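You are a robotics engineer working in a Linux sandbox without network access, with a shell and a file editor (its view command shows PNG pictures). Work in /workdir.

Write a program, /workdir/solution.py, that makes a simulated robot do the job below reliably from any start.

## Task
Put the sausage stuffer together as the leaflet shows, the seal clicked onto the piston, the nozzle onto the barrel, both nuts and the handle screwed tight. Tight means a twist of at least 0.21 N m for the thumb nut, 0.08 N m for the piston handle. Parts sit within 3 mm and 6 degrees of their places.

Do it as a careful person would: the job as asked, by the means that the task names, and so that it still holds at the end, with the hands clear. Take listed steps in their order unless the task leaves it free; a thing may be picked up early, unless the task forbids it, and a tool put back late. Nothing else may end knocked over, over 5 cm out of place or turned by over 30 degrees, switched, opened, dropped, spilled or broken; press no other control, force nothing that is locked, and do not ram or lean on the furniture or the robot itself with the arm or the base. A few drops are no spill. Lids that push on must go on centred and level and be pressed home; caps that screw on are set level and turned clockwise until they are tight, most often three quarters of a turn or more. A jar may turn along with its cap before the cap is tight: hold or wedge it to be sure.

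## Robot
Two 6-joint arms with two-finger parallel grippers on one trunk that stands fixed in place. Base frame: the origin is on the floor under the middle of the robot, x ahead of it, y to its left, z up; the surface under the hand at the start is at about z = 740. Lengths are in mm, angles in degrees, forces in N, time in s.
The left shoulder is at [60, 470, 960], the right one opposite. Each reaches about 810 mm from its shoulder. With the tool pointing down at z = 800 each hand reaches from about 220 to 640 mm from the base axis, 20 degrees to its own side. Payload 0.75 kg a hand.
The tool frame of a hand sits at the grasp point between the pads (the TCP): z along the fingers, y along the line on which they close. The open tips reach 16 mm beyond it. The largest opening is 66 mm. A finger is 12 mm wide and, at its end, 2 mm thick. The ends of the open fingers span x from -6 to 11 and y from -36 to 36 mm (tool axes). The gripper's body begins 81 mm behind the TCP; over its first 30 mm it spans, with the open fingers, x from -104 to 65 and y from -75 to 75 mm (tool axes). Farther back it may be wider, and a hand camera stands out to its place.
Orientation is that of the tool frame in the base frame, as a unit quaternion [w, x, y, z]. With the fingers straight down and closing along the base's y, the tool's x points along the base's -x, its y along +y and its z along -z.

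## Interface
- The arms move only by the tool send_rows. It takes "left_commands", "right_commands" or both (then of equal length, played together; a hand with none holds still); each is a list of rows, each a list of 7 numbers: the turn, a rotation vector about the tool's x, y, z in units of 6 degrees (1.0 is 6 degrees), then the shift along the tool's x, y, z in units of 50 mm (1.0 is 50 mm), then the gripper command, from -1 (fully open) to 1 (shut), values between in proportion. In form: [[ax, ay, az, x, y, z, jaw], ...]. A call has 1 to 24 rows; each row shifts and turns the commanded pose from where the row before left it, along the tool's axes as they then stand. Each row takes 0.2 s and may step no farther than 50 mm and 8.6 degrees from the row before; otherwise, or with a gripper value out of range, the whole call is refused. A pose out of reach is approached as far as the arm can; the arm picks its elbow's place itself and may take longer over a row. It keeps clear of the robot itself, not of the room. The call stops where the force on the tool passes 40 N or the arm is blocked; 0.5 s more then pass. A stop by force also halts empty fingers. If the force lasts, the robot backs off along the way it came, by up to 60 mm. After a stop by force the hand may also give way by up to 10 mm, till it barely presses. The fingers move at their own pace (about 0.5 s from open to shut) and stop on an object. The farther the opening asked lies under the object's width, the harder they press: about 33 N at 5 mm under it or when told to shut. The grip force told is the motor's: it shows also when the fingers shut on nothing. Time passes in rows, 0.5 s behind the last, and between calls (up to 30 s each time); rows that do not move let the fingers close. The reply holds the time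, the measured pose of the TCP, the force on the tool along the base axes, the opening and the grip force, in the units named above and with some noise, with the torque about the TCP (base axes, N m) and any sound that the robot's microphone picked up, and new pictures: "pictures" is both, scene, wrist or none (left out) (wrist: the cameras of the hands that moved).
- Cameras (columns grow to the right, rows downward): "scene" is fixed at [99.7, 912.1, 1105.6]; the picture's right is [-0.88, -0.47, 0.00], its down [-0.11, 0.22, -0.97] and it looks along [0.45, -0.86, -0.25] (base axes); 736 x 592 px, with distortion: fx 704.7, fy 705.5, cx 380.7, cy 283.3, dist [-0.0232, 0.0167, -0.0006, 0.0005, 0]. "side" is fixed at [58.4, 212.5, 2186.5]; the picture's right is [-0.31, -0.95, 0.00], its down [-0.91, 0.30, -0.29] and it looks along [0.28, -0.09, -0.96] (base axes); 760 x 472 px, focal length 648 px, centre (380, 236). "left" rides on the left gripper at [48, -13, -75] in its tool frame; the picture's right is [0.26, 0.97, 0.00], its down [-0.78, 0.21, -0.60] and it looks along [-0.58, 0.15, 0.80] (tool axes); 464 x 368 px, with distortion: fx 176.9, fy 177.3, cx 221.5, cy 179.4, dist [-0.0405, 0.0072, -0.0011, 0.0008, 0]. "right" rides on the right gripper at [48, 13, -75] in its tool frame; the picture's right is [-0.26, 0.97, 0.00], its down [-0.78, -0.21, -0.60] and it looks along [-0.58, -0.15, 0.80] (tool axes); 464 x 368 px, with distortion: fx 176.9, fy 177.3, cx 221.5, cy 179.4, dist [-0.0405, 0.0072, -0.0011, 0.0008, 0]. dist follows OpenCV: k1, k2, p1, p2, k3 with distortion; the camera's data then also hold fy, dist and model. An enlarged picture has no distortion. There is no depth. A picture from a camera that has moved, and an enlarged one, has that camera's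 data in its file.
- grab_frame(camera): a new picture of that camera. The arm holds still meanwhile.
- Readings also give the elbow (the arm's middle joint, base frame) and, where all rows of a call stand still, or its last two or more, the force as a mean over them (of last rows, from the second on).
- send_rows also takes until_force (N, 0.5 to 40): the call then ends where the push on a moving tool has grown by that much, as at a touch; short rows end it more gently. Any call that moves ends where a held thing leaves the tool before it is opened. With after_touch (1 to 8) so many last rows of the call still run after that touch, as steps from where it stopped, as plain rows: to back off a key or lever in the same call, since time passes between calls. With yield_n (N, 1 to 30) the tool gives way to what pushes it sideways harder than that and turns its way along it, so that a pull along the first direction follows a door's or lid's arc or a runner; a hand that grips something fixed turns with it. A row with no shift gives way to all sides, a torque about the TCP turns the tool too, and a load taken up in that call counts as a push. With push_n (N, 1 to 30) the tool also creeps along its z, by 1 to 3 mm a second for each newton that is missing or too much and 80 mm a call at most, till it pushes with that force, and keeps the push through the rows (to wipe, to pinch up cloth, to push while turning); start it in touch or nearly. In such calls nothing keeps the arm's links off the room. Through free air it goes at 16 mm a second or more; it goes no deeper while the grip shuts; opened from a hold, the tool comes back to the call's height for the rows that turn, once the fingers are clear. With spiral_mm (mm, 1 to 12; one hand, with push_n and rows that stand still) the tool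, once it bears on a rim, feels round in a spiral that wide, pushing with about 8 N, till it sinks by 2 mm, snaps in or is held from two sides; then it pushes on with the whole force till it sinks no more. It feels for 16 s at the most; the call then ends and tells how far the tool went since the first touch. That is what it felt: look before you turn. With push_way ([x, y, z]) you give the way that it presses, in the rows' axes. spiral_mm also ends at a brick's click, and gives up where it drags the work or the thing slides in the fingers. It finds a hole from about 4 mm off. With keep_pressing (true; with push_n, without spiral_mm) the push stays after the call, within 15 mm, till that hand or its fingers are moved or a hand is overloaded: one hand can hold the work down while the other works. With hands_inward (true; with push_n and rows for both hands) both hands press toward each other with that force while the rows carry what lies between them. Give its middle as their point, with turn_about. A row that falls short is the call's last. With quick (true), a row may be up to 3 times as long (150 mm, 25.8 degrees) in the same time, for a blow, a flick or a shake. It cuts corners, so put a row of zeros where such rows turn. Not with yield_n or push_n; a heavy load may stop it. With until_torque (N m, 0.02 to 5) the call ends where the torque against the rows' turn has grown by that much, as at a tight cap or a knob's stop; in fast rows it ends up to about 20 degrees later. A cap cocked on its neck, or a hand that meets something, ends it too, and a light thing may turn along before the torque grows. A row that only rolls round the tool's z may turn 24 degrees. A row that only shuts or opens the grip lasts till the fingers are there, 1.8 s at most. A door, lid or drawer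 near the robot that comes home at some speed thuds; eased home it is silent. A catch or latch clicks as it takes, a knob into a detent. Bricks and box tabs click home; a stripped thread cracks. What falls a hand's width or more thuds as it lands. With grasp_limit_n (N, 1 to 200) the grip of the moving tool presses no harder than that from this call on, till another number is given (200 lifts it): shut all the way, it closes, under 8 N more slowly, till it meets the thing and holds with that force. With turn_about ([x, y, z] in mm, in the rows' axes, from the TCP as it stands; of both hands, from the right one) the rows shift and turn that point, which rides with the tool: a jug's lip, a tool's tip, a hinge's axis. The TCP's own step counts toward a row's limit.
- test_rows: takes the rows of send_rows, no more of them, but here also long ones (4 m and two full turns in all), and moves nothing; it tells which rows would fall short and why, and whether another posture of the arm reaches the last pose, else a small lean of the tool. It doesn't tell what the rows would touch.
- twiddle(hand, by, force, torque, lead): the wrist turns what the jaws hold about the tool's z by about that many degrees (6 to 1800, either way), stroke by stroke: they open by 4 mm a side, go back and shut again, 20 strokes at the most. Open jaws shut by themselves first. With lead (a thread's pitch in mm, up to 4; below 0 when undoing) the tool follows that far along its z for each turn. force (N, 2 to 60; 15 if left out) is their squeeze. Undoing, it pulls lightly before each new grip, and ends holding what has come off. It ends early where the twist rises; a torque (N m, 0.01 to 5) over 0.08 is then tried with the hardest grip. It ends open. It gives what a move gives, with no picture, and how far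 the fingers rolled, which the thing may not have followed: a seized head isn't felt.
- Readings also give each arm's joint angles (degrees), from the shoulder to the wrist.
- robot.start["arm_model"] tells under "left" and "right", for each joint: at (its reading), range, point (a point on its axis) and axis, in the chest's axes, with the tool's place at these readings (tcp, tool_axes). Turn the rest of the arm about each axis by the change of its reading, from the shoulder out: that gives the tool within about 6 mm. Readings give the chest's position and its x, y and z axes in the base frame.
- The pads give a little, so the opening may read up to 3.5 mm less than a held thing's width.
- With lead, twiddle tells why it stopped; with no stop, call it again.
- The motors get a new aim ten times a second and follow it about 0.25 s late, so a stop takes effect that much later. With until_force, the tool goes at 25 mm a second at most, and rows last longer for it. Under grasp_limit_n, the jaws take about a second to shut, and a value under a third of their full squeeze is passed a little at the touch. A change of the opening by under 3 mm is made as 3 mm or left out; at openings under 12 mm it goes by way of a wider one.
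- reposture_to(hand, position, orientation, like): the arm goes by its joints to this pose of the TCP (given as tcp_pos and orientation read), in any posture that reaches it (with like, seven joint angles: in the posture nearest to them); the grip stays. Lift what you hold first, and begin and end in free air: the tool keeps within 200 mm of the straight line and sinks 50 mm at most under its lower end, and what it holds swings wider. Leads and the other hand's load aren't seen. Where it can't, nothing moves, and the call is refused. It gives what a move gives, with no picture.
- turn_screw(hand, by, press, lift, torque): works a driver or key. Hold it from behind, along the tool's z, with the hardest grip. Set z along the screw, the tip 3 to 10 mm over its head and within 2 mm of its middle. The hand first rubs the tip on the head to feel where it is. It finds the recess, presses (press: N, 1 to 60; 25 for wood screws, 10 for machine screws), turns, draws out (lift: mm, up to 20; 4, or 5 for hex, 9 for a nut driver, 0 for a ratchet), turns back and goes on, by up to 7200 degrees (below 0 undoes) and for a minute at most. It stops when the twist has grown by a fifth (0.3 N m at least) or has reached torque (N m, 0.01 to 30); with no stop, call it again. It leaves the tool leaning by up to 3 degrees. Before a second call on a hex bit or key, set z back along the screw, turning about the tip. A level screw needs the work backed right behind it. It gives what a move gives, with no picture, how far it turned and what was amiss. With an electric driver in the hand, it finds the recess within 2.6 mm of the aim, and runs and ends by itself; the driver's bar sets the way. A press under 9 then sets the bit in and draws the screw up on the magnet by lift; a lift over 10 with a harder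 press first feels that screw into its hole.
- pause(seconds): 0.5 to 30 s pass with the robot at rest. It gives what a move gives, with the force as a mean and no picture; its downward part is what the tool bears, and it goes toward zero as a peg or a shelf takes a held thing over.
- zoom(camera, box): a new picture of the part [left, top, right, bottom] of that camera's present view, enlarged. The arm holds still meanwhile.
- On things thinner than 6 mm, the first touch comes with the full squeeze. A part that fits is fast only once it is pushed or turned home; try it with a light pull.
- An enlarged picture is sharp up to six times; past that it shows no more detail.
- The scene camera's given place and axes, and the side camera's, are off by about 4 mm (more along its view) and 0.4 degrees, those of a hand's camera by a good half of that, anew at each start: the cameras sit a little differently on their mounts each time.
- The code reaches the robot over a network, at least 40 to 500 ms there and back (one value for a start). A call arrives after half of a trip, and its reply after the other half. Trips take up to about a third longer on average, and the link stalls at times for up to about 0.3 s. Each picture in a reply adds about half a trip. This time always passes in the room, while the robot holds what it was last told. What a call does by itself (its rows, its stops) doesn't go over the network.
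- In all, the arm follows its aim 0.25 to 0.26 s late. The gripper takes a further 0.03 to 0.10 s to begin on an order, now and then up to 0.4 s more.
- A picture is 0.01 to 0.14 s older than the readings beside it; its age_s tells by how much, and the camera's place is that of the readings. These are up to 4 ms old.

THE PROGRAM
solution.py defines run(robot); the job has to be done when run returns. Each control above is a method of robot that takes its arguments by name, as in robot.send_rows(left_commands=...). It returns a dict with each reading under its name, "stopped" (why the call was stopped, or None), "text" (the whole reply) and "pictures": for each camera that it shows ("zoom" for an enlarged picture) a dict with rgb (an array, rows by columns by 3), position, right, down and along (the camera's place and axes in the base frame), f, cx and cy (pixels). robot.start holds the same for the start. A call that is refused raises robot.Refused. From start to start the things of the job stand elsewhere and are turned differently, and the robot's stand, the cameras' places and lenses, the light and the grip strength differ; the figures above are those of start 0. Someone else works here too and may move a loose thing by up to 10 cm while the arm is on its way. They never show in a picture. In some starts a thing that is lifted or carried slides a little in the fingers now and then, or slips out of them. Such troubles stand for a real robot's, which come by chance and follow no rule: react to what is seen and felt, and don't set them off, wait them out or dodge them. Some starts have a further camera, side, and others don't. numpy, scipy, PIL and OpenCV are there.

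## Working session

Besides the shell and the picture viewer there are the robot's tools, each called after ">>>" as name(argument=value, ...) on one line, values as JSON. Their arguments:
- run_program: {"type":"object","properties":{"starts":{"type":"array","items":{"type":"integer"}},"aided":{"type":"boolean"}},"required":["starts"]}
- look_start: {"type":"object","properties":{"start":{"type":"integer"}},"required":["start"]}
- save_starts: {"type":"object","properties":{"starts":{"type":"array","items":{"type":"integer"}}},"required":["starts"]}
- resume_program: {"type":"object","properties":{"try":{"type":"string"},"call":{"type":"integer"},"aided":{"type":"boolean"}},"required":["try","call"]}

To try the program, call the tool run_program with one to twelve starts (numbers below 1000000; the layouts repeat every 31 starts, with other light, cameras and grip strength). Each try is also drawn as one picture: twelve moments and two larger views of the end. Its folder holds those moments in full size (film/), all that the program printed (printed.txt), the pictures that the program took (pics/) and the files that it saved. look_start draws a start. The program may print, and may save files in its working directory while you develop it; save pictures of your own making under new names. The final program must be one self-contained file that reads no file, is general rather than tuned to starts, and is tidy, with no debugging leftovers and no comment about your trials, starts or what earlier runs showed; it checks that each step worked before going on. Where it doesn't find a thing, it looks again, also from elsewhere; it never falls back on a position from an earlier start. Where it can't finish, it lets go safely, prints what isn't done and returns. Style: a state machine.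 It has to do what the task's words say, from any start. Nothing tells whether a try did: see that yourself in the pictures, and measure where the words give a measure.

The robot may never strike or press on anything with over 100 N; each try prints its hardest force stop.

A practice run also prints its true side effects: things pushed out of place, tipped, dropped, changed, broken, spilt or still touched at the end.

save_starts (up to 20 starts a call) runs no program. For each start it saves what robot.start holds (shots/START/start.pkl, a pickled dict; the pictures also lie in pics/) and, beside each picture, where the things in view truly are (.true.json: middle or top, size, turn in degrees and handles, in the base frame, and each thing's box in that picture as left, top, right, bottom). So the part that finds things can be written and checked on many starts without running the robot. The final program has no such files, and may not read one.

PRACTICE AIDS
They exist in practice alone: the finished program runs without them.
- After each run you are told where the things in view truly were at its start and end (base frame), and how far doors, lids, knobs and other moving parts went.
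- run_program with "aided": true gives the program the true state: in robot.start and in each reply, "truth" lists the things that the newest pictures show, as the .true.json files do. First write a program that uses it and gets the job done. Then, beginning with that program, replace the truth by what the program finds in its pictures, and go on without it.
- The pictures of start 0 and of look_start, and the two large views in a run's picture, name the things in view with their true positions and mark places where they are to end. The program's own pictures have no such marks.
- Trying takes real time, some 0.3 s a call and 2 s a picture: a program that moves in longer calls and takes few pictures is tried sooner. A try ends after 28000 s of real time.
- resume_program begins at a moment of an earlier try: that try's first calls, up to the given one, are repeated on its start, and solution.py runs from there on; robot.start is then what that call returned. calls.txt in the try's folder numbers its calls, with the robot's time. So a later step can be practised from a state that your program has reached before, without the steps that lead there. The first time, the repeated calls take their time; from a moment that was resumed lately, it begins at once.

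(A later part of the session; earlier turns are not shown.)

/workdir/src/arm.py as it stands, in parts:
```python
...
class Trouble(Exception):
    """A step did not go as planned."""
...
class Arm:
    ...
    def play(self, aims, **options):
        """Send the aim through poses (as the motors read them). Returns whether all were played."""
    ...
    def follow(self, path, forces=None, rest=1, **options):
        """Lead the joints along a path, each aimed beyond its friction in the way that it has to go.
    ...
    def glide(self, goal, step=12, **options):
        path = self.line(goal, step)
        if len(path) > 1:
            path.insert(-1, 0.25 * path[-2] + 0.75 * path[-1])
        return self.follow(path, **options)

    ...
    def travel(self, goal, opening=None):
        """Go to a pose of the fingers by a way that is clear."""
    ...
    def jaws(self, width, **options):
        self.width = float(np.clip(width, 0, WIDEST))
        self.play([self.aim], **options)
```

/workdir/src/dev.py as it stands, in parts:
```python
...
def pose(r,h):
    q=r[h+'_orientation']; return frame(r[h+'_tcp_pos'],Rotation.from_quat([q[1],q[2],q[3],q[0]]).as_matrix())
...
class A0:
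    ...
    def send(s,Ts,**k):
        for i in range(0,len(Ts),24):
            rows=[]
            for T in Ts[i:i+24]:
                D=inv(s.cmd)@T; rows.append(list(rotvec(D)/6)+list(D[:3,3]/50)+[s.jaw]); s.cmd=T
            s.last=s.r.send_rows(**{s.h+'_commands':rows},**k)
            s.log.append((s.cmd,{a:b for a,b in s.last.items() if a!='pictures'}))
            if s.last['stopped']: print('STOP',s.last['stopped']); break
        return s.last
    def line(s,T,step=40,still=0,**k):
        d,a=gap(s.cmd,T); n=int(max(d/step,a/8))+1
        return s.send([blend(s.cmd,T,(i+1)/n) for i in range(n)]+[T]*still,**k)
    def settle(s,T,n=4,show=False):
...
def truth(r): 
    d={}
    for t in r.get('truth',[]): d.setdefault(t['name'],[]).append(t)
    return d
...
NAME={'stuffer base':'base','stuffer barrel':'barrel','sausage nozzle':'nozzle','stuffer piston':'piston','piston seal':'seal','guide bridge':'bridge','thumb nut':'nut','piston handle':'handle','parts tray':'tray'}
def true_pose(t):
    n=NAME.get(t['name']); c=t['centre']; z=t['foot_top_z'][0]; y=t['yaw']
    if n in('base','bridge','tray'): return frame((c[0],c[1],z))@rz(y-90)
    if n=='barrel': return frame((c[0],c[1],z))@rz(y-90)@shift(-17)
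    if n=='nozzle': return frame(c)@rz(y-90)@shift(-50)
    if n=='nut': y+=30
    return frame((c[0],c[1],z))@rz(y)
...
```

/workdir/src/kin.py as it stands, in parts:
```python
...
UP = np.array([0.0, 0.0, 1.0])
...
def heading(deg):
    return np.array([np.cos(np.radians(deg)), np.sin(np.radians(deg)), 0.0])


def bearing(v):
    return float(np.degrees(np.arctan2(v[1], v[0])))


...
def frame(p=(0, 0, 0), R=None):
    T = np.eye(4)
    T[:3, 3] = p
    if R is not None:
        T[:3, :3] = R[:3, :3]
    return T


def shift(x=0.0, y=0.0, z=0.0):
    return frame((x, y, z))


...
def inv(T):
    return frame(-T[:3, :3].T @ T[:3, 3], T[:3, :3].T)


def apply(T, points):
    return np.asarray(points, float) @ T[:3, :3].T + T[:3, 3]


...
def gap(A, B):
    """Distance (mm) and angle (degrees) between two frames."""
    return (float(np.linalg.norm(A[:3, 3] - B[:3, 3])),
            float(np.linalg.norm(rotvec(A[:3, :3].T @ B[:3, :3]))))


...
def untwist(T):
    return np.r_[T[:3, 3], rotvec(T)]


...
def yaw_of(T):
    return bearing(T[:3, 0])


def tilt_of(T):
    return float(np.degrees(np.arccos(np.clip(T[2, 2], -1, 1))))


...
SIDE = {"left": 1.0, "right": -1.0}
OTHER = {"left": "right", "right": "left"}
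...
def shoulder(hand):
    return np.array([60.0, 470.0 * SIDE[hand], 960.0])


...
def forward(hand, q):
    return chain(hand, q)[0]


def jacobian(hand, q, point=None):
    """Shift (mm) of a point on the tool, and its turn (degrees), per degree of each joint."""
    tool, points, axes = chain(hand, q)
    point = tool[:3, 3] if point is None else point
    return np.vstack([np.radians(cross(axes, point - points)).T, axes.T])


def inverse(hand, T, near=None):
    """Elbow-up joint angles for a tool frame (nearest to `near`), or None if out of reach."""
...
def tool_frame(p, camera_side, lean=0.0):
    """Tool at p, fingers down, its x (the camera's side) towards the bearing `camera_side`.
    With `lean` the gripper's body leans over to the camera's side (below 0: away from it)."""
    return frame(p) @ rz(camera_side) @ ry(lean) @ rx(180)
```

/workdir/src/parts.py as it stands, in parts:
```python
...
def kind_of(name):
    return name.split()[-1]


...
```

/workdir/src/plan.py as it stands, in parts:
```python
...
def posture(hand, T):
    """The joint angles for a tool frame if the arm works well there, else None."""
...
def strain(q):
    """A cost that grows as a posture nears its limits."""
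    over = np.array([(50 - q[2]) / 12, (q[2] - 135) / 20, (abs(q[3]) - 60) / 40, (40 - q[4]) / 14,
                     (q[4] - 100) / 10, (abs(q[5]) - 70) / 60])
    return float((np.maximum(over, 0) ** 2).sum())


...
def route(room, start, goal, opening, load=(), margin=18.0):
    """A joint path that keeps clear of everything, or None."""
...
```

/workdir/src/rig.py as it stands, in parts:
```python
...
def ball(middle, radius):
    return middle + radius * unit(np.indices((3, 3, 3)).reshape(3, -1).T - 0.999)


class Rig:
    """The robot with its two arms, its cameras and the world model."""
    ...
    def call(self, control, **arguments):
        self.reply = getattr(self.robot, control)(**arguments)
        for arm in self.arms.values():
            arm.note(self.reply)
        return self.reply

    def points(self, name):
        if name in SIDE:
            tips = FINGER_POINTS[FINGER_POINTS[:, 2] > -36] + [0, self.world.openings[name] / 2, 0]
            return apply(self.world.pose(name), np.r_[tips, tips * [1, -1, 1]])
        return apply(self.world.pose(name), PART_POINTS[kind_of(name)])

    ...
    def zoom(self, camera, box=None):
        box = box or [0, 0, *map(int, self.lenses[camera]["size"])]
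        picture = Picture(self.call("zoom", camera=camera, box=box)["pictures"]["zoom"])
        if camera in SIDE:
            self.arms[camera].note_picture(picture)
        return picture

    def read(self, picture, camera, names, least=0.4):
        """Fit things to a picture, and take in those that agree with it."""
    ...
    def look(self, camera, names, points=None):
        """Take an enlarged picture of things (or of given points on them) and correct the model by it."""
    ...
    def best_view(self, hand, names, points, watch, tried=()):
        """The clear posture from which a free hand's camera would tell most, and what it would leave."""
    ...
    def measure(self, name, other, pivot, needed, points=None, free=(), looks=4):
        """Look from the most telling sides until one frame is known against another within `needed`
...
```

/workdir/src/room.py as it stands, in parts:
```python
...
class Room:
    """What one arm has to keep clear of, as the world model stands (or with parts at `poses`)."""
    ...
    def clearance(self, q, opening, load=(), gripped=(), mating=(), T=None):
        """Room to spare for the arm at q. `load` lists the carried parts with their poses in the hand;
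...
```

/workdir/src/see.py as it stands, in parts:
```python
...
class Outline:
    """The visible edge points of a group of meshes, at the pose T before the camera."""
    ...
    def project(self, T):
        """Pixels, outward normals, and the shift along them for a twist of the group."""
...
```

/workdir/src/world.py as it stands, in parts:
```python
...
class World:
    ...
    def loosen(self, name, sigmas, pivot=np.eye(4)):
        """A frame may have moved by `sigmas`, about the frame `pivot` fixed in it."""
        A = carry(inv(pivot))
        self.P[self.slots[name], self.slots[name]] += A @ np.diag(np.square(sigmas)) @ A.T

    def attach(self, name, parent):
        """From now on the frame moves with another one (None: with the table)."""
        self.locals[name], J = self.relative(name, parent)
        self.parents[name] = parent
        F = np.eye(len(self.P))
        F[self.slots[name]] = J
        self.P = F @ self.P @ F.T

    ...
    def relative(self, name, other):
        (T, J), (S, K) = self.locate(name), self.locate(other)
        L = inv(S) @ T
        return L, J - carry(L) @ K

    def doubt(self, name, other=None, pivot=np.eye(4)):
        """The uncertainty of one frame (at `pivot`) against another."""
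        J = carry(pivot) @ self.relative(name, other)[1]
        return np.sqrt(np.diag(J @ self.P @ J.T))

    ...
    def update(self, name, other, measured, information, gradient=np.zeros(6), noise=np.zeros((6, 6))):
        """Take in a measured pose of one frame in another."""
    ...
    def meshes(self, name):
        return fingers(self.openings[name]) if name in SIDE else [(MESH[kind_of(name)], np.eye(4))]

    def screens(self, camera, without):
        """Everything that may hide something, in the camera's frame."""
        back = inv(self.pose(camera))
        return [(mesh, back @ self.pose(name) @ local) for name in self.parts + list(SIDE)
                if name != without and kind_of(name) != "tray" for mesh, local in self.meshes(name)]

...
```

```bash
cd /workdir; cat > src/hands.py <<'EOF'
from rig import *

# ------------------------------------------------------------- taking hold

BACK_OFF = 45.0


class Hands(Rig):
    """Taking, carrying and letting go."""

    def park(self, hand):
        home = tool_frame((330, 400 * SIDE[hand], 1060), 180 - 12 * SIDE[hand])
        if gap(self.arms[hand].pose, home)[0] > 60:
            self.arms[hand].travel(home)

    def go(self, hand, goal, opening=None):
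        """Travel to a pose, with the other arm out of the way if need be."""
        try:
            self.arms[hand].travel(goal, opening)
        except NoWay:
            self.park(OTHER[hand])
            self.arms[hand].travel(goal, opening)

    def choose(self, name, ways, hands=tuple(SIDE), mating=(), grasps=None):
        """The easiest hand, grasp and way for moving a part. A way is a list of poses the part has to take."""
        at, options = self.world.pose(name), []
        for hand in hands:
            for grasp in grasps or GRASPS[kind_of(name)]:
                taking = [posture(hand, T) for T in (at @ grasp.pose, at @ grasp.pose @ shift(z=-BACK_OFF))]
                if any(q is None for q in taking):
                    continue
                for way in ways:
                    giving = [posture(hand, T @ grasp.pose) for T in way]
                    if all(q is not None for q in giving):
                        cost = grasp.cost + strain(taking[0]) + max([strain(q) for q in giving], default=0)
                        options.append((cost, hand, grasp, way, taking, giving))
        rooms = {hand: Room(self.world, hand, other_arm=False) for hand in hands}
        spare, best = {}, (np.inf,)
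        for cost, hand, grasp, way, taking, giving in sorted(options, key=lambda option: option[0])[:400]:
            if cost > best[0]:
                break
            room, load = rooms[hand], [(name, inv(grasp.pose))]
            if (hand, grasp) not in spare:
                spare[hand, grasp] = min(room.clearance(q, grasp.opening, gripped=[name], T=forward(hand, q))
                                         for q in taking)
            least = spare[hand, grasp]
            for q in giving:
                if least > 1:
                    least = min(least, room.clearance(q, grasp.opening, load, mating, [*mating, "table"], forward(hand, q)))
            if least > 1:
                best = min(best, (cost + (max(12 - least, 0) / 5) ** 2, hand, grasp, way), key=lambda option: option[0])
        return best[1:] or None

    def take(self, hand, name, grasp):
        """Close the fingers on a part."""
        world, arm = self.world, self.arms[hand]
        self.go(hand, world.pose(name) @ grasp.pose @ shift(z=-BACK_OFF), grasp.opening)
        if name not in self.look(hand, [name]):
            raise Trouble(f"the {name} is not where it was")
        arm.glide(world.pose(name) @ grasp.pose @ shift(z=-28))
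        arm.settle(world.pose(name) @ grasp.pose @ shift(z=-28), 1.5)
        self.look(hand, [name])
        goal = world.pose(name) @ grasp.pose
        arm.glide(goal, 7)
        arm.settle(goal, 0.8)
        arm.jaws(0)
        arm.jaws(0)
        if abs(arm.opening - grasp.width + 1) > 4:
            raise Trouble(f"the fingers did not close on the {name}")
        self.hold(hand, name, grasp)

    def hold(self, hand, name, grasp):
        held = self.world.relative(name, hand)[0]
        held = shift(y=-(held @ grasp.pose)[1, 3]) @ held
        self.world.put(name, held, EXACT, hand)
        self.world.loosen(name, (1.2, 0.8, 1.2, 3, 3, 3), inv(held))

    def let_go(self, hand, name, parent, opening):
        self.arms[hand].jaws(opening)
        self.world.attach(name, parent)
EOF
cat > src/harness.py <<'EOF'
from dev import *
import rig as R, os, builtins
from hands import *
os.makedirs('ov',exist_ok=True)
LOG=open('log.txt','a')
def say(*a): print(*a,file=LOG,flush=True)
STATE={'n':0,'calls':0,'wrench':[]}
def fmt(T): return '(%.1f %.1f %.1f | yaw %.1f tilt %.1f)'%(*T[:3,3],yaw_of(T),tilt_of(T))
def _read(self,picture,camera,names,least=0.4,_o=R.Rig.read):
    W=self.world; fits=[]; of=W.fit
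    def fit(p,c,n,start=None):
        T0=W.relative(n,c)[0]; f=of(p,c,n,start); fits.append((n,f,untwist(inv(T0)@f.pose),W.screens(c,n))); return f
    W.fit=fit
    try: seen=_o(self,picture,camera,names,least)
    finally: del W.fit
    STATE['n']+=1
    say('  pic %d %s f=%.0f:'%(STATE['n'],camera,picture.f),'; '.join('%s%s %.2f n%d s%.1f %s'%(n,'' if n in seen else ' REJECT',f.score,f.count,f.surprise,np.round(d,1)) for n,f,d,_ in fits))
    from see import Outline
    im=(255*(picture.rgb[:,:,::-1]/255.)**.75).astype(np.uint8).copy()
    for n,f,_,scr in fits:
        o=Outline(picture,W.meshes(n),f.pose,scr,spacing=6)
        if len(o):
            for p in o.project(f.pose)[0]: cv2.circle(im,tuple(int(x) for x in p*16),12,(0,255,0) if n in seen else (255,0,255),-1,cv2.LINE_AA,4)
    cv2.imwrite('ov/%03d.jpg'%STATE['n'],im)
    return seen
R.Rig.read=_read
def _call(self,control,_o=R.Rig.call,**k):
    r=_o(self,control,**k); STATE['calls']+=1
    for t in r.get('truth',[]): STATE.setdefault('truth',{})[t['name']]=t
    if control!='zoom':
        for h,a in self.arms.items():
            if h+'_commands' in k: STATE['wrench'].append((h,a.q,a.lag,a.force,a.torque,a.sag.copy(),a.friction.copy()))
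    extra=[l for l in r['text'].split('\n') if not l.startswith(('clock','left_','right_','chest','picture','truth')) and l.strip()]
    if control!='zoom' and (r['stopped'] or extra): say('  call',STATE['calls'],control,r['stopped'],' / '.join(extra)[:400])
    return r
R.Rig.call=_call
def seed(job,start):
    W=job.world; tr=truth(start)
    for n,ts in tr.items():
        if n not in NAME: continue
        k=NAME[n]; ts=sorted([t for t in ts if t['centre'][0]<600 or k!='tray'],key=lambda t:-t['centre'][1])
        for i,t in enumerate(ts):
            name=k if k not in('nut','tray') else ('left ','right ')[i if len(ts)>1 else int(t['centre'][1]<0)]+k
            T=true_pose(t)
            if k=='tray': T[2,3]=740
            W.put(name,T,(3,3,.3,.3,.3,3))
def save(job,tag):
    robot=job.robot; job.robot=None
    pickle.dump((job,STATE),open('state_%s.pkl'%tag,'wb')); job.robot=robot
    say('SAVED',tag,'at call',STATE['calls'])
def load(robot,path):
    job,st=pickle.load(open(path,'rb')); job.robot=robot; STATE.update(st); return job
def status(job,hand,tag=''):
    a=job.arms[hand]; say(tag,'tool',fmt(a.pose),'open %.1f'%a.opening,'F',np.round(a.force,1),'M',a.torque,'call',STATE['calls'])
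def calibrate(job,hand):
    W=job.world; a=job.arms[hand]; B=W.pose('base'); c=B[:3,3]+[0,0,60]
    home=bearing(shoulder(hand)-c)
    for side,height,lean,dist in ((0,50,5,300),(-55,40,15,260),(55,55,-10,260),(10,20,35,260)):
        T=tool_frame((0,0,0),home+side,lean); eye=c+dist*(heading(home+side)*np.cos(np.radians(height))+UP*np.sin(np.radians(height)))
        T=frame(eye-(T@CAMERA_MOUNT[hand])[:3,3])@T
        if posture(hand,T) is None: say('skip',side); continue
        try: job.go(hand,T,66)
        except NoWay as e: say(e); continue
        job.look(hand,['base'])
        if side in(0,55): job.look(hand,[hand])
    say(hand,'errors',W.errors[hand][:6],'doubt',W.doubt(hand,'base'))
EOF
cat > solution.py <<'EOF'
import sys; sys.path.insert(0,'/workdir/src')
from harness import *
def run(robot):
    job=Hands(robot); W=job.world; seed(job,robot.start)
    job.park('right'); calibrate(job,'left'); job.park('left'); calibrate(job,'right'); job.park('right')
    job.look('scene',['base'])
    save(job,'cal')
    seat=shift(z=PLATE)
    t=time.time(); hand,grasp,way=job.choose('barrel',[[W.pose('base')@shift(z=z)@seat for z in (0,45)]],mating=['base'])
    say('choose',time.time()-t,hand,fmt(grasp.pose)); a=job.arms[hand]
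    job.take(hand,'barrel',grasp); status(job,hand,'taken')
    a.glide(shift(z=40)@a.pose); status(job,hand,'lifted')
    job.look(hand,['barrel']); say('in hand',untwist(W.relative('barrel',hand)[0]@grasp.pose),W.doubt('barrel',hand))
    job.look('scene',['barrel']); say('in hand',untwist(W.relative('barrel',hand)[0]@grasp.pose),W.doubt('barrel',hand))
    save(job,'held')
    def tool(local): return W.pose('base')@local@inv(W.relative('barrel',hand)[0])
    job.go(hand,tool(shift(z=50)@seat))
    for z in (44,39):
        a.glide(tool(shift(z=z)@seat)); 
        t=time.time(); job.measure('barrel','base',np.eye(4),(.3,.3,.6,.4,.4,.5),ball(apply(W.pose('base'),(0,0,60)),75),free=[OTHER[hand]])
        say('measure',time.time()-t,fmt(W.relative('barrel','base')[0]),W.doubt('barrel','base'))
    say('in hand',untwist(W.relative('barrel',hand)[0]@grasp.pose),W.doubt('barrel',hand))
    for i in range(5):
        a.settle(tool(shift(z=37)@seat),.4,W.relative('barrel',hand)[0][:3,3],tries=1); say('settle',fmt(W.relative('barrel','base')[0]),a.sag,a.friction)
    save(job,'hover')
    for z in (28,15,0,-6):
        a.follow(a.line(tool(shift(z=z)@seat),4),forces=np.zeros((30,3))); say('down',z,fmt(W.relative('barrel','base')[0])); status(job,hand)
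    job.look(OTHER[hand],['base','barrel']); say(fmt(W.relative('barrel','base')[0]))
    job.let_go(hand,'barrel','base',26); a.glide(a.pose@shift(z=-45))
    W.loosen('barrel',(1,1,2,1,1,1)); job.look(hand,['barrel','base']); job.look(OTHER[hand],['base','barrel']); say(fmt(W.relative('barrel','base')[0]))
    save(job,'barrel')
EOF
cat > offline.py <<'EOF'
import sys; sys.path.insert(0,'/workdir/src')
import os; os.makedirs('/tmp/off',exist_ok=True); os.chdir('/tmp/off')
from harness import *
L=pickle.load(open('/workdir/layouts.pkl','rb'))
class Fake:
    def __init__(s,n):
        s.start=pickle.load(open(f'/workdir/shots/{n}/start.pkl','rb')); s.start['truth']=[t for ts in L[n].values() for t in ts]
def make(n,cls=Hands):
    r=Fake(n); job=cls(r); seed(job,r.start); return job
if __name__=='__main__':
    job=make(24); W=job.world; seat=shift(z=PLATE)
    t=time.time(); hand,grasp,way=job.choose('barrel',[[W.pose('base')@shift(z=z)@seat for z in (0,45)]],mating=['base']); print(time.time()-t,hand,fmt(grasp.pose))
    t=time.time(); p=route(Room(W,hand),job.arms[hand].q,inverse(hand,W.pose('barrel')@grasp.pose@shift(z=-45)),26); print(time.time()-t,len(p))
    t=time.time(); watch=W.relative('barrel','base')[1]; print(job.best_view('right',['base'],job.points('base'),watch),time.time()-t)
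EOF
python offline.py
```

```text
0.05157828330993652 left (-35.0 -18.5 100.0 | yaw -60.0 tilt 180.0)
0.031085968017578125 16
(np.float64(116.58276066462443), array([  20.58,   34.35,   94.22,   39.69,   62.99, -119.48])) 0.09855341911315918
```

>>> run_program(starts=[24], aided=true)

```text
start 24: the program crashed; ended at 7 s after 3 calls; force stops 0; side effects: none; picture: runs/015_start24/film.png
truly, at the start (base frame, mm): stuffer base middle [362.0, 10.0, 826.0], turned -52.0 degrees; stuffer barrel middle [433.0, 417.0, 799.0], turned -92.0 degrees; stuffer piston middle [427.0, -395.0, 836.0], turned -88.0 degrees; guide bridge middle [325.0, -338.0, 751.0], turned -88.0 degrees; sausage nozzle middle [307.0, 287.0, 764.0], turned -92.0 degrees; piston seal middle [423.0, -275.0, 750.0], turned -88.0 degrees; thumb nut middle [315.0, 447.0, 754.0], turned 81.0 degrees; thumb nut middle [410.0, -148.0, 750.0], turned 138.0 degrees; piston handle middle [227.0, -392.0, 759.0], turned -105.0 degrees; parts tray middle [368.0, 359.0, 752.0], turned -92.0 degrees; parts tray middle [340.0, -338.0, 745.0], turned -88.0 degrees; oregano shaker middle [595.0, -251.0, 786.0], turned -90.0 degrees
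truly, at the end (base frame, mm): stuffer base middle [362.0, 10.0, 826.0], turned -52.0 degrees; stuffer barrel middle [433.0, 417.0, 799.0], turned -92.0 degrees; stuffer piston middle [427.0, -395.0, 836.0], turned -88.0 degrees; guide bridge middle [325.0, -338.0, 751.0], turned -88.0 degrees; sausage nozzle middle [307.0, 287.0, 764.0], turned -92.0 degrees; piston seal middle [423.0, -275.0, 750.0], turned -88.0 degrees; thumb nut middle [315.0, 447.0, 754.0], turned 81.0 degrees; thumb nut middle [410.0, -148.0, 750.0], turned 138.0 degrees; piston handle middle [227.0, -392.0, 759.0], turned -105.0 degrees; parts tray middle [368.0, 359.0, 752.0], turned -92.0 degrees; parts tray middle [340.0, -338.0, 745.0], turned -88.0 degrees; parmesan shaker middle [595.0, -403.0, 786.0], turned -90.0 degrees; fennel shaker middle [595.0, -327.0, 786.0], turned -90.0 degrees; chili shaker middle [595.0, -479.0, 786.0], turned -90.0 degrees; oregano shaker middle [595.0, -251.0, 786.0], turned -90.0 degrees; parts tray middle [595.0, -365.0, 745.0], turned -90.0 degrees
Traceback (most recent call last):
  File "solution.py", line 5, in run
    job.park('right'); calibrate(job,'left'); job.park('left'); calibrate(job,'right'); job.park('right')
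                       ~~~~~~~~~^^^^^^^^^^^^
  File "/workdir/src/harness.py", line 64, in calibrate
    job.look(hand,['base'])
    ~~~~~~~~^^^^^^^^^^^^^^^
  File "/workdir/src/rig.py", line 80, in look
    return {} if box is None else self.read(self.zoom(camera, box), camera, names)
                                            ~~~~~~~~~^^^^^^^^^^^^^
  File "/workdir/src/rig.py", line 57, in zoom
    picture = Picture(self.call("zoom", camera=camera, box=box)["pictures"]["zoom"])
                      ~~~~~~~~~^^^^^^^^^^^^^^^^^^^^^^^^^^^^^^^^
  File "/workdir/src/harness.py", line 28, in _call
    r=_o(self,control,**k); STATE['calls']+=1
  File "/workdir/src/rig.py", line 35, in call
    arm.note(self.reply)
    ~~~~~~~~^^^^^^^^^^^^
  File "/workdir/src/arm.py", line 37, in note
    angles = np.delete(reply[hand + "_joint angles"], 2)
                       ~~~~~^^^^^^^^^^^^^^^^^^^^^^^^
KeyError: 'left_joint angles'
```

```bash
cd /workdir; cat $(ls -d runs/* | tail -1)/log.txt
```

```text
  call 1 send_rows None right joints allow a turn about the tool's z of: [170.0, -170.0]
  call 2 send_rows None left joints allow a turn about the tool's z of: [170.0, -170.0]
```

```bash
cd /workdir; python - <<'EOF'
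s=open('src/rig.py').read()
s=s.replace('''self.call("zoom", camera=camera, box=box)["pictures"]''','''self.robot.zoom(camera=camera, box=box)["pictures"]''')
open('src/rig.py','w').write(s)
s=open('src/harness.py').read()
s=s.replace("'left_','right_',","'left_','right_','left joints','right joints',").replace("t['centre'][0]<600 or","t['centre'][0]<560 or")
s=s.replace("def seed(job","""def _zoom(self,camera,box=None,_o=R.Rig.zoom):
    STATE['calls']+=1; return _o(self,camera,box)
R.Rig.zoom=_zoom
def seed(job""")
open('src/harness.py','w').write(s)
EOF
```

```text
(no output)
```

>>> run_program(starts=[24], aided=true)

```text
start 24: the program ran to its end; ended at 85 s after 54 calls; force stops 0; side effects: none; picture: runs/016_start24/film.png
truly, at the start (base frame, mm): stuffer base middle [362.0, 10.0, 826.0], turned -52.0 degrees; stuffer barrel middle [433.0, 417.0, 799.0], turned -92.0 degrees; stuffer piston middle [427.0, -395.0, 836.0], turned -88.0 degrees; guide bridge middle [325.0, -338.0, 751.0], turned -88.0 degrees; sausage nozzle middle [307.0, 287.0, 764.0], turned -92.0 degrees; piston seal middle [423.0, -275.0, 750.0], turned -88.0 degrees; thumb nut middle [315.0, 447.0, 754.0], turned 81.0 degrees; thumb nut middle [410.0, -148.0, 750.0], turned 138.0 degrees; piston handle middle [227.0, -392.0, 759.0], turned -105.0 degrees; parts tray middle [368.0, 359.0, 752.0], turned -92.0 degrees; parts tray middle [340.0, -338.0, 745.0], turned -88.0 degrees; oregano shaker middle [595.0, -251.0, 786.0], turned -90.0 degrees
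truly, at the end (base frame, mm): stuffer base middle [362.0, 10.0, 826.0], turned -52.0 degrees; stuffer barrel middle [349.0, -1.0, 814.0], turned -52.0 degrees; stuffer piston middle [427.0, -395.0, 836.0], turned -88.0 degrees; guide bridge middle [325.0, -338.0, 751.0], turned -88.0 degrees; sausage nozzle middle [307.0, 287.0, 764.0], turned -92.0 degrees; piston seal middle [423.0, -275.0, 750.0], turned -88.0 degrees; thumb nut middle [315.0, 447.0, 754.0], turned 81.0 degrees; thumb nut middle [410.0, -148.0, 750.0], turned 138.0 degrees; piston handle middle [227.0, -392.0, 759.0], turned -105.0 degrees; parts tray middle [340.0, -338.0, 745.0], turned -88.0 degrees; checked napkin middle [661.0, -49.0, 764.0], its own corners [[566.0, -63.0, 741.0], [617.0, 34.0, 740.0], [700.0, 21.0, 741.0], [688.0, -180.0, 743.0]], 24% lying open; parts tray middle [368.0, 359.0, 752.0], turned -92.0 degrees; parmesan shaker middle [595.0, -403.0, 786.0], turned -90.0 degrees; oregano shaker middle [595.0, -251.0, 786.0], turned -90.0 degrees; chili shaker middle [595.0, -479.0, 786.0], turned -90.0 degrees; fennel shaker middle [595.0, -327.0, 786.0], turned -90.0 degrees
```

```bash
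cd /workdir; cat $(ls -d runs/* | tail -1)/log.txt
```

```text
  pic 1 left f=242: base 0.81 n420 s0.6 [-0.5 -1.5 -2.8 -0.7 -0.3  0. ]
  pic 2 left f=196: left 0.79 n190 s1.4 [ 0.5  1.6  2.2 -0.  -0.2 -0. ]
  pic 3 left f=290: base 0.86 n503 s1.6 [ 1.1 -3.1  1.  -0.2 -0.  -0.2]
  pic 4 left f=325: base 0.80 n601 s2.0 [ 1.5 -0.1  0.2  0.1 -0.5 -0.1]
  pic 5 left f=223: left 0.82 n215 s0.7 [ 0.   0.   0.  -0.  -0.1  0. ]
skip 10
left errors [ 0.01  0.44  0.4   0.   -1.33  0.2 ] doubt [0.64 0.44 0.75 0.16 0.16 0.17]
  pic 6 right f=301: base 0.88 n511 s2.8 [-2.  20.3 -6.7  6.9  0.9  4.4]
  pic 7 right f=196: right 0.80 n201 s1.7 [ 2.7  1.8 -2.2  0.1 -0.3 -0.1]
  pic 8 right f=280: base 0.79 n487 s1.4 [-1.2  1.7  2.1  0.1  0.2 -0.4]
  pic 9 right f=277: base 0.81 n545 s1.4 [-1.3 -1.5 -0.5  0.2  0.  -0.1]
  pic 10 right f=201: right 0.86 n208 s0.8 [ 0.  -0.  -0.1  0.  -0.1  0. ]
skip 10
right errors [-1.92 -0.15  0.19  6.66 -1.4   0.21] doubt [0.66 0.42 0.78 0.16 0.16 0.17]
  pic 11 scene f=2047: base 0.85 n1053 s1.0 [-2.6  2.5  1.6  0.2  0.   0.2]
SAVED cal at call 22
choose 0.04806780815124512 left (-35.0 -18.5 100.0 | yaw -60.0 tilt 180.0)
  pic 12 left f=317: barrel 0.98 n357 s2.3 [-0.6 -4.9 -3.7 -0.3 -0.2 -0. ]
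  pic 13 left f=329: barrel 0.95 n426 s0.6 [ 0.1  0.1 -0.4  0.  -0.1  0. ]
taken tool (486.3 435.4 844.1 | yaw 117.8 tilt 179.3) open 3.2 F [-2.7  0.2  0. ] M [ 0.1  -0.05  0.03] call 31
lifted tool (485.0 437.0 876.7 | yaw 117.6 tilt 178.4) open 3.2 F [-0.4  0.3 -4.5] M [ 0.04 -0.15  0.04] call 32
  pic 14 left f=252: barrel 0.93 n379 s1.5 [-0.6 -1.  -0.2 -0.1 -0.2 -0.3]
in hand [ 0.21  1.13  0.38 -0.44 -0.08  0.09] [0.33 0.36 0.55 0.18 0.18 0.25]
  pic 15 scene f=4522: barrel 0.95 n724 s3.1 [-0.6  4.  -3.1  0.2  0.1 -0.3]
in hand [ 0.07  0.98  0.86 -0.54 -0.05  0.14] [0.32 0.36 0.51 0.17 0.16 0.22]
SAVED held at call 34
  pic 16 left f=340: base 0.66 n253 s0.8 [-0.1  0.5  0.6  0.  -0.1 -0. ]; barrel 0.89 n423 s1.2 [-0.  -0.2  0.4 -0.  -0.1  0.1]
  pic 17 scene f=3478: base 0.86 n1351 s0.8 [ 1.2  0.8  0.6 -0.  -0.   0.1]; barrel 0.85 n501 s3.0 [3.8 2.2 0.4 0.2 0.2 0.1]
measure 3.7782998085021973 (-4.4 0.3 57.9 | yaw 0.9 tilt 0.3) [0.2  0.16 0.24 0.1  0.11 0.12]
  pic 18 left f=337: base 0.62 n233 s0.7 [-0.   0.  -0.4 -0.  -0.  -0. ]; barrel 0.91 n433 s1.2 [-0.  -0.2  0.6 -0.  -0.1  0.1]
measure 1.218320608139038 (-1.0 0.1 50.9 | yaw 0.5 tilt 0.4) [0.17 0.16 0.24 0.09 0.09 0.11]
in hand [ 0.23  1.08  0.88 -0.51 -0.1  -0.04] [0.28 0.28 0.36 0.13 0.13 0.15]
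settle (-3.4 -1.4 48.4 | yaw 0.3 tilt 0.4) [-0.14 -0.87  0.16  0.17 -0.28 -0.04] [0.37 0.58 0.31 0.15 0.05 0.33]
settle (-1.8 -1.1 48.6 | yaw 0.2 tilt 0.2) [-0.12 -0.87  0.05  0.21 -0.1  -0.04] [0.39 0.59 0.43 0.19 0.05 0.33]
settle (-1.5 0.6 52.2 | yaw 0.3 tilt 0.4) [-0.01 -0.97  0.27  0.21 -0.46 -0.04] [0.39 0.49 0.2  0.19 0.04 0.33]
settle (0.2 0.5 48.1 | yaw -0.1 tilt 0.2) [ 0.04 -1.12  0.35  0.16 -0.42  0.03] [0.39 0.65 0.28 0.13 0.04 0.25]
settle (0.1 2.2 50.3 | yaw -0.2 tilt 0.3) [ 0.04 -1.13  0.33  0.16 -0.25  0.03] [0.39 0.66 0.3  0.13 0.2  0.25]
SAVED hover at call 45
down 28 (0.5 -0.4 42.9 | yaw -0.1 tilt 0.1)
 tool (378.1 47.2 884.1 | yaw 158.5 tilt 179.5) open 3.2 F [ 0.1  0.7 -2.7] M [ 0.1  -0.01 -0.04] call 46
down 15 (0.3 0.4 32.4 | yaw -0.1 tilt 0.3)
 tool (378.6 46.9 873.5 | yaw 158.5 tilt 179.4) open 3.2 F [-0.1  0.3 -1.8] M [ 0.2  -0.01  0.  ] call 47
down 0 (0.3 0.2 16.4 | yaw -0.1 tilt 0.4)
 tool (378.3 47.2 857.5 | yaw 158.5 tilt 179.4) open 3.2 F [-0.5  0.1 -1.7] M [ 0.16 -0.05 -0.02] call 48
down -6 (-0.3 1.4 14.5 | yaw 0.0 tilt 0.5)
 tool (379.2 46.9 855.6 | yaw 158.6 tilt 179.3) open 3.2 F [-0.9  3.2  6. ] M [ 0.26  0.19 -0.02] call 49
  pic 19 right f=445: base 0.71 n190 s0.9 [-1.7  1.2  1.3 -0.1  0.  -0.1]; barrel 0.48 n82 s0.8 [-0.1 -0.5 -0.6 -0.1  0.  -0. ]
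(-0.1 1.1 14.3 | yaw 0.0 tilt 0.5)
  pic 20 left f=246: barrel 0.92 n286 s1.4 [ 0.1 -1.3  0.3 -0.5  0.  -0.6]; base 0.67 n190 s0.9 [ 0.2  0.  -0.6 -0.  -0.  -0. ]
  pic 21 right f=455: base 0.73 n199 s0.6 [-0.1 -0.2 -0.1 -0.  -0.   0. ]; barrel 0.40 n85 s0.6 [ 0.  -0.1 -0.4 -0.1 -0.  -0. ]
(-0.4 1.4 14.7 | yaw -0.6 tilt 0.3)
SAVED barrel at call 54
```

View /workdir/runs/016_start24/film.png

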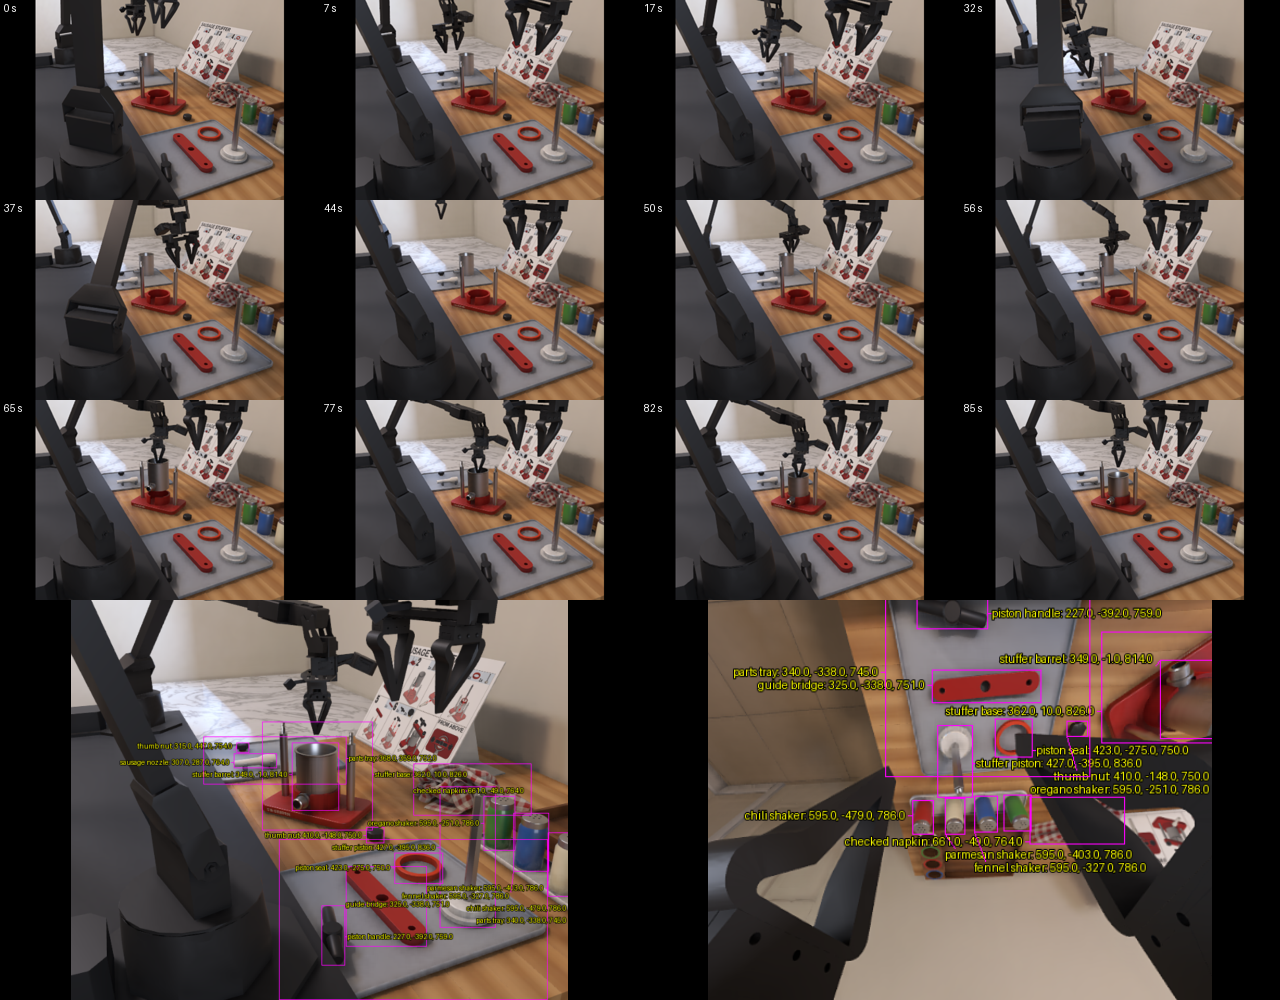

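```bash
cd /workdir; cat > k1.py <<'EOF'
import sys; sys.path.insert(0,'/workdir/src')
import os; os.chdir('/tmp/off')
from harness import *
job,st=pickle.load(open(sys.argv[1],'rb'))
for h,q,lag,F,M,sag,fr in st['wrench'][int(sys.argv[2]):]:
    J=jacobian(h,q); tau=np.degrees(J[:3].T)@F/1000+J[3:].T@M
    print(h[0],np.round(q).astype(int),'lag',lag,'tau',-tau)
EOF
python k1.py /workdir/runs/016_start24/state_barrel.pkl 10
```

```text
r [ 18 -15 107  -7  89   3] lag [-0.01 -0.14 -0.01 -0.68  0.19  0.61] tau [-0.26  0.01  0.64 -0.11  0.39  0.02]
l [  6  21  95   0  66 -57] lag [-0.31  0.22 -0.45 -1.05 -0.17 -0.08] tau [ 0.04 -0.1  -0.65 -0.   -0.44 -0.01]
l [  5  22  96   0  62 -57] lag [-0.4   0.28  0.2  -1.07  0.03 -0.02] tau [ 0.11  0.06 -0.06 -0.01 -0.06 -0.04]
l [  5  25  98   0  58 -57] lag [-0.41  0.26  0.15 -0.93  0.19  0.16] tau [ 0.28  0.3   0.21  0.05  0.01 -0.06]
l [  5  25  98   0  58 -57] lag [-0.44 -0.76 -0.21 -0.88 -0.04  0.2 ] tau [ 0.02 -0.38 -0.43 -0.05 -0.1  -0.05]
l [  5  25  98   0  59 -58] lag [-0.11  0.15 -0.41 -1.   -0.03  0.29] tau [ 0.11  0.14 -0.59 -0.01 -0.44 -0.07]
l [  5  26  97   0  59 -58] lag [-0.17  0.06 -0.2  -1.01 -0.4   0.23] tau [-0.17 -0.22 -0.97 -0.02 -0.47 -0.  ]
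l [  5  26  97   0  59 -58] lag [-0.17  0.06 -0.2  -1.01 -0.4   0.23] tau [ 0.03 -0.28 -0.94  0.07 -0.5  -0.03]
l [  5  23  95   0  65 -58] lag [-0.19 -1.8  -0.53 -1.    0.15  0.58] tau [ 0.15 -1.81 -1.15  0.07  0.11 -0.04]
l [53 39 59  0 82 31] lag [-0.15 -0.25  0.73  0.17 -0.36  0.32] tau [-0.11 -1.34 -0.61  0.08  0.1   0.01]
l [52 39 61  1 81 31] lag [-0.37 -0.07  0.67  0.67 -0.43 -0.33] tau [-0.32 -1.18 -0.71  0.04 -0.08 -0.03]
l [52 40 61  1 80 31] lag [ 0.1  -0.38  0.55  0.15 -0.3  -0.41] tau [ 0.11 -0.88 -0.27  0.2   0.17 -0.  ]
l [52 40 61  1 80 31] lag [ 0.28 -1.46  0.39  0.09 -0.32 -0.39] tau [ 0.16 -2.09 -0.28  0.18  0.75 -0.02]
l [53 40 61  1 80 31] lag [ 0.3  -1.46 -0.46  0.39 -0.04 -0.08] tau [-0.03 -2.5  -1.5   0.17 -0.16  0.04]
l [53 40 60  1 81 31] lag [ 0.38 -0.6   0.36  0.23 -0.67  0.28] tau [ 0.09 -2.   -1.99  0.16 -0.83  0.03]
l [53 40 61  1 80 30] lag [ 0.39 -1.91  0.72  0.23 -0.42 -0.12] tau [-0.48 -1.4   0.31 -0.02  0.93 -0.01]
l [53 40 61  1 80 30] lag [ 0.03 -1.8   0.07  0.22  0.1   0.13] tau [ 0.02 -1.45  0.24  0.16  0.91  0.04]
l [53 40 62  1 78 30] lag [ 0.36 -0.26  0.33  0.16 -0.29  0.28] tau [ 0.22 -1.54 -0.99  0.18 -0.17  0.04]
l [53 41 63  1 77 30] lag [ 0.04 -0.06  0.51  0.14 -0.48  0.07] tau [ 0.05 -1.13 -0.76  0.15 -0.21 -0.  ]
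l [53 41 65  1 74 30] lag [ 0.36  0.02  0.16  0.23 -0.13  0.  ] tau [-0.2  -1.04 -0.69  0.08 -0.17  0.02]
l [53 42 65  1 74 30] lag [ 0.1   0.26  0.26  0.15 -0.57 -0.03] tau [ 0.62  2.55  0.52  0.23 -0.94  0.01]
l [53 42 65  1 73 30] lag [ 0.08  0.29  0.27  0.22 -0.36 -0.06] tau [0.09 0.28 0.48 0.04 0.26 0.03]
l [53 39 61  1 81 30] lag [-0.23 -1.6   0.4   0.1  -0.51  0.09] tau [-0.58 -0.9  -0.4  -0.18  0.12  0.01]
```

```bash
cd /workdir; cat > solution.py <<'EOF'
import sys; sys.path.insert(0,'/workdir/src')
from harness import *
def run(robot):
    job=Hands(robot); rng=np.random.default_rng(1)
    for hand,p,side,lean in (('left',(380,60,1000),130,0),('right',(380,-400,950),200,30)):
        a=job.arms[hand]
        if hand=='left': job.park('right')
        a.travel(tool_frame(p,side,lean)); c=inverse(hand,a.aim,a.q); rec=[]; d0=np.zeros(6)
        for i in range(26):
            d=np.where(rng.random(6)<.5,1,-1)*.85 if i else np.ones(6)*.85
            pre=np.where(d==d0,-d,d0)
            a.play([forward(hand,c+pre)]*2+[forward(hand,c+x*d) for x in (0,.6,1,1,1)]); d0=d
            J=jacobian(hand,a.q); tau=-(np.degrees(J[:3].T)@a.force/1000+J[3:].T@a.torque)
            rec.append((np.sign(d),a.lag,tau))
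        s,lag,tau=map(np.array,zip(*rec))
        m=lambda x,k:np.array([x[s[:,j]==k,j].mean() for j in range(6)])
        half=(m(lag,1)-m(lag,-1))/2; mid=(m(lag,1)+m(lag,-1))/2; th=(m(tau,1)-m(tau,-1))/2
        print(hand,'half',half,'mid',mid,'noise',(lag-mid-s*half).std(0),'tau',th,'K',np.round(th/np.radians(half)))
EOF
```

```text
(no output)
```

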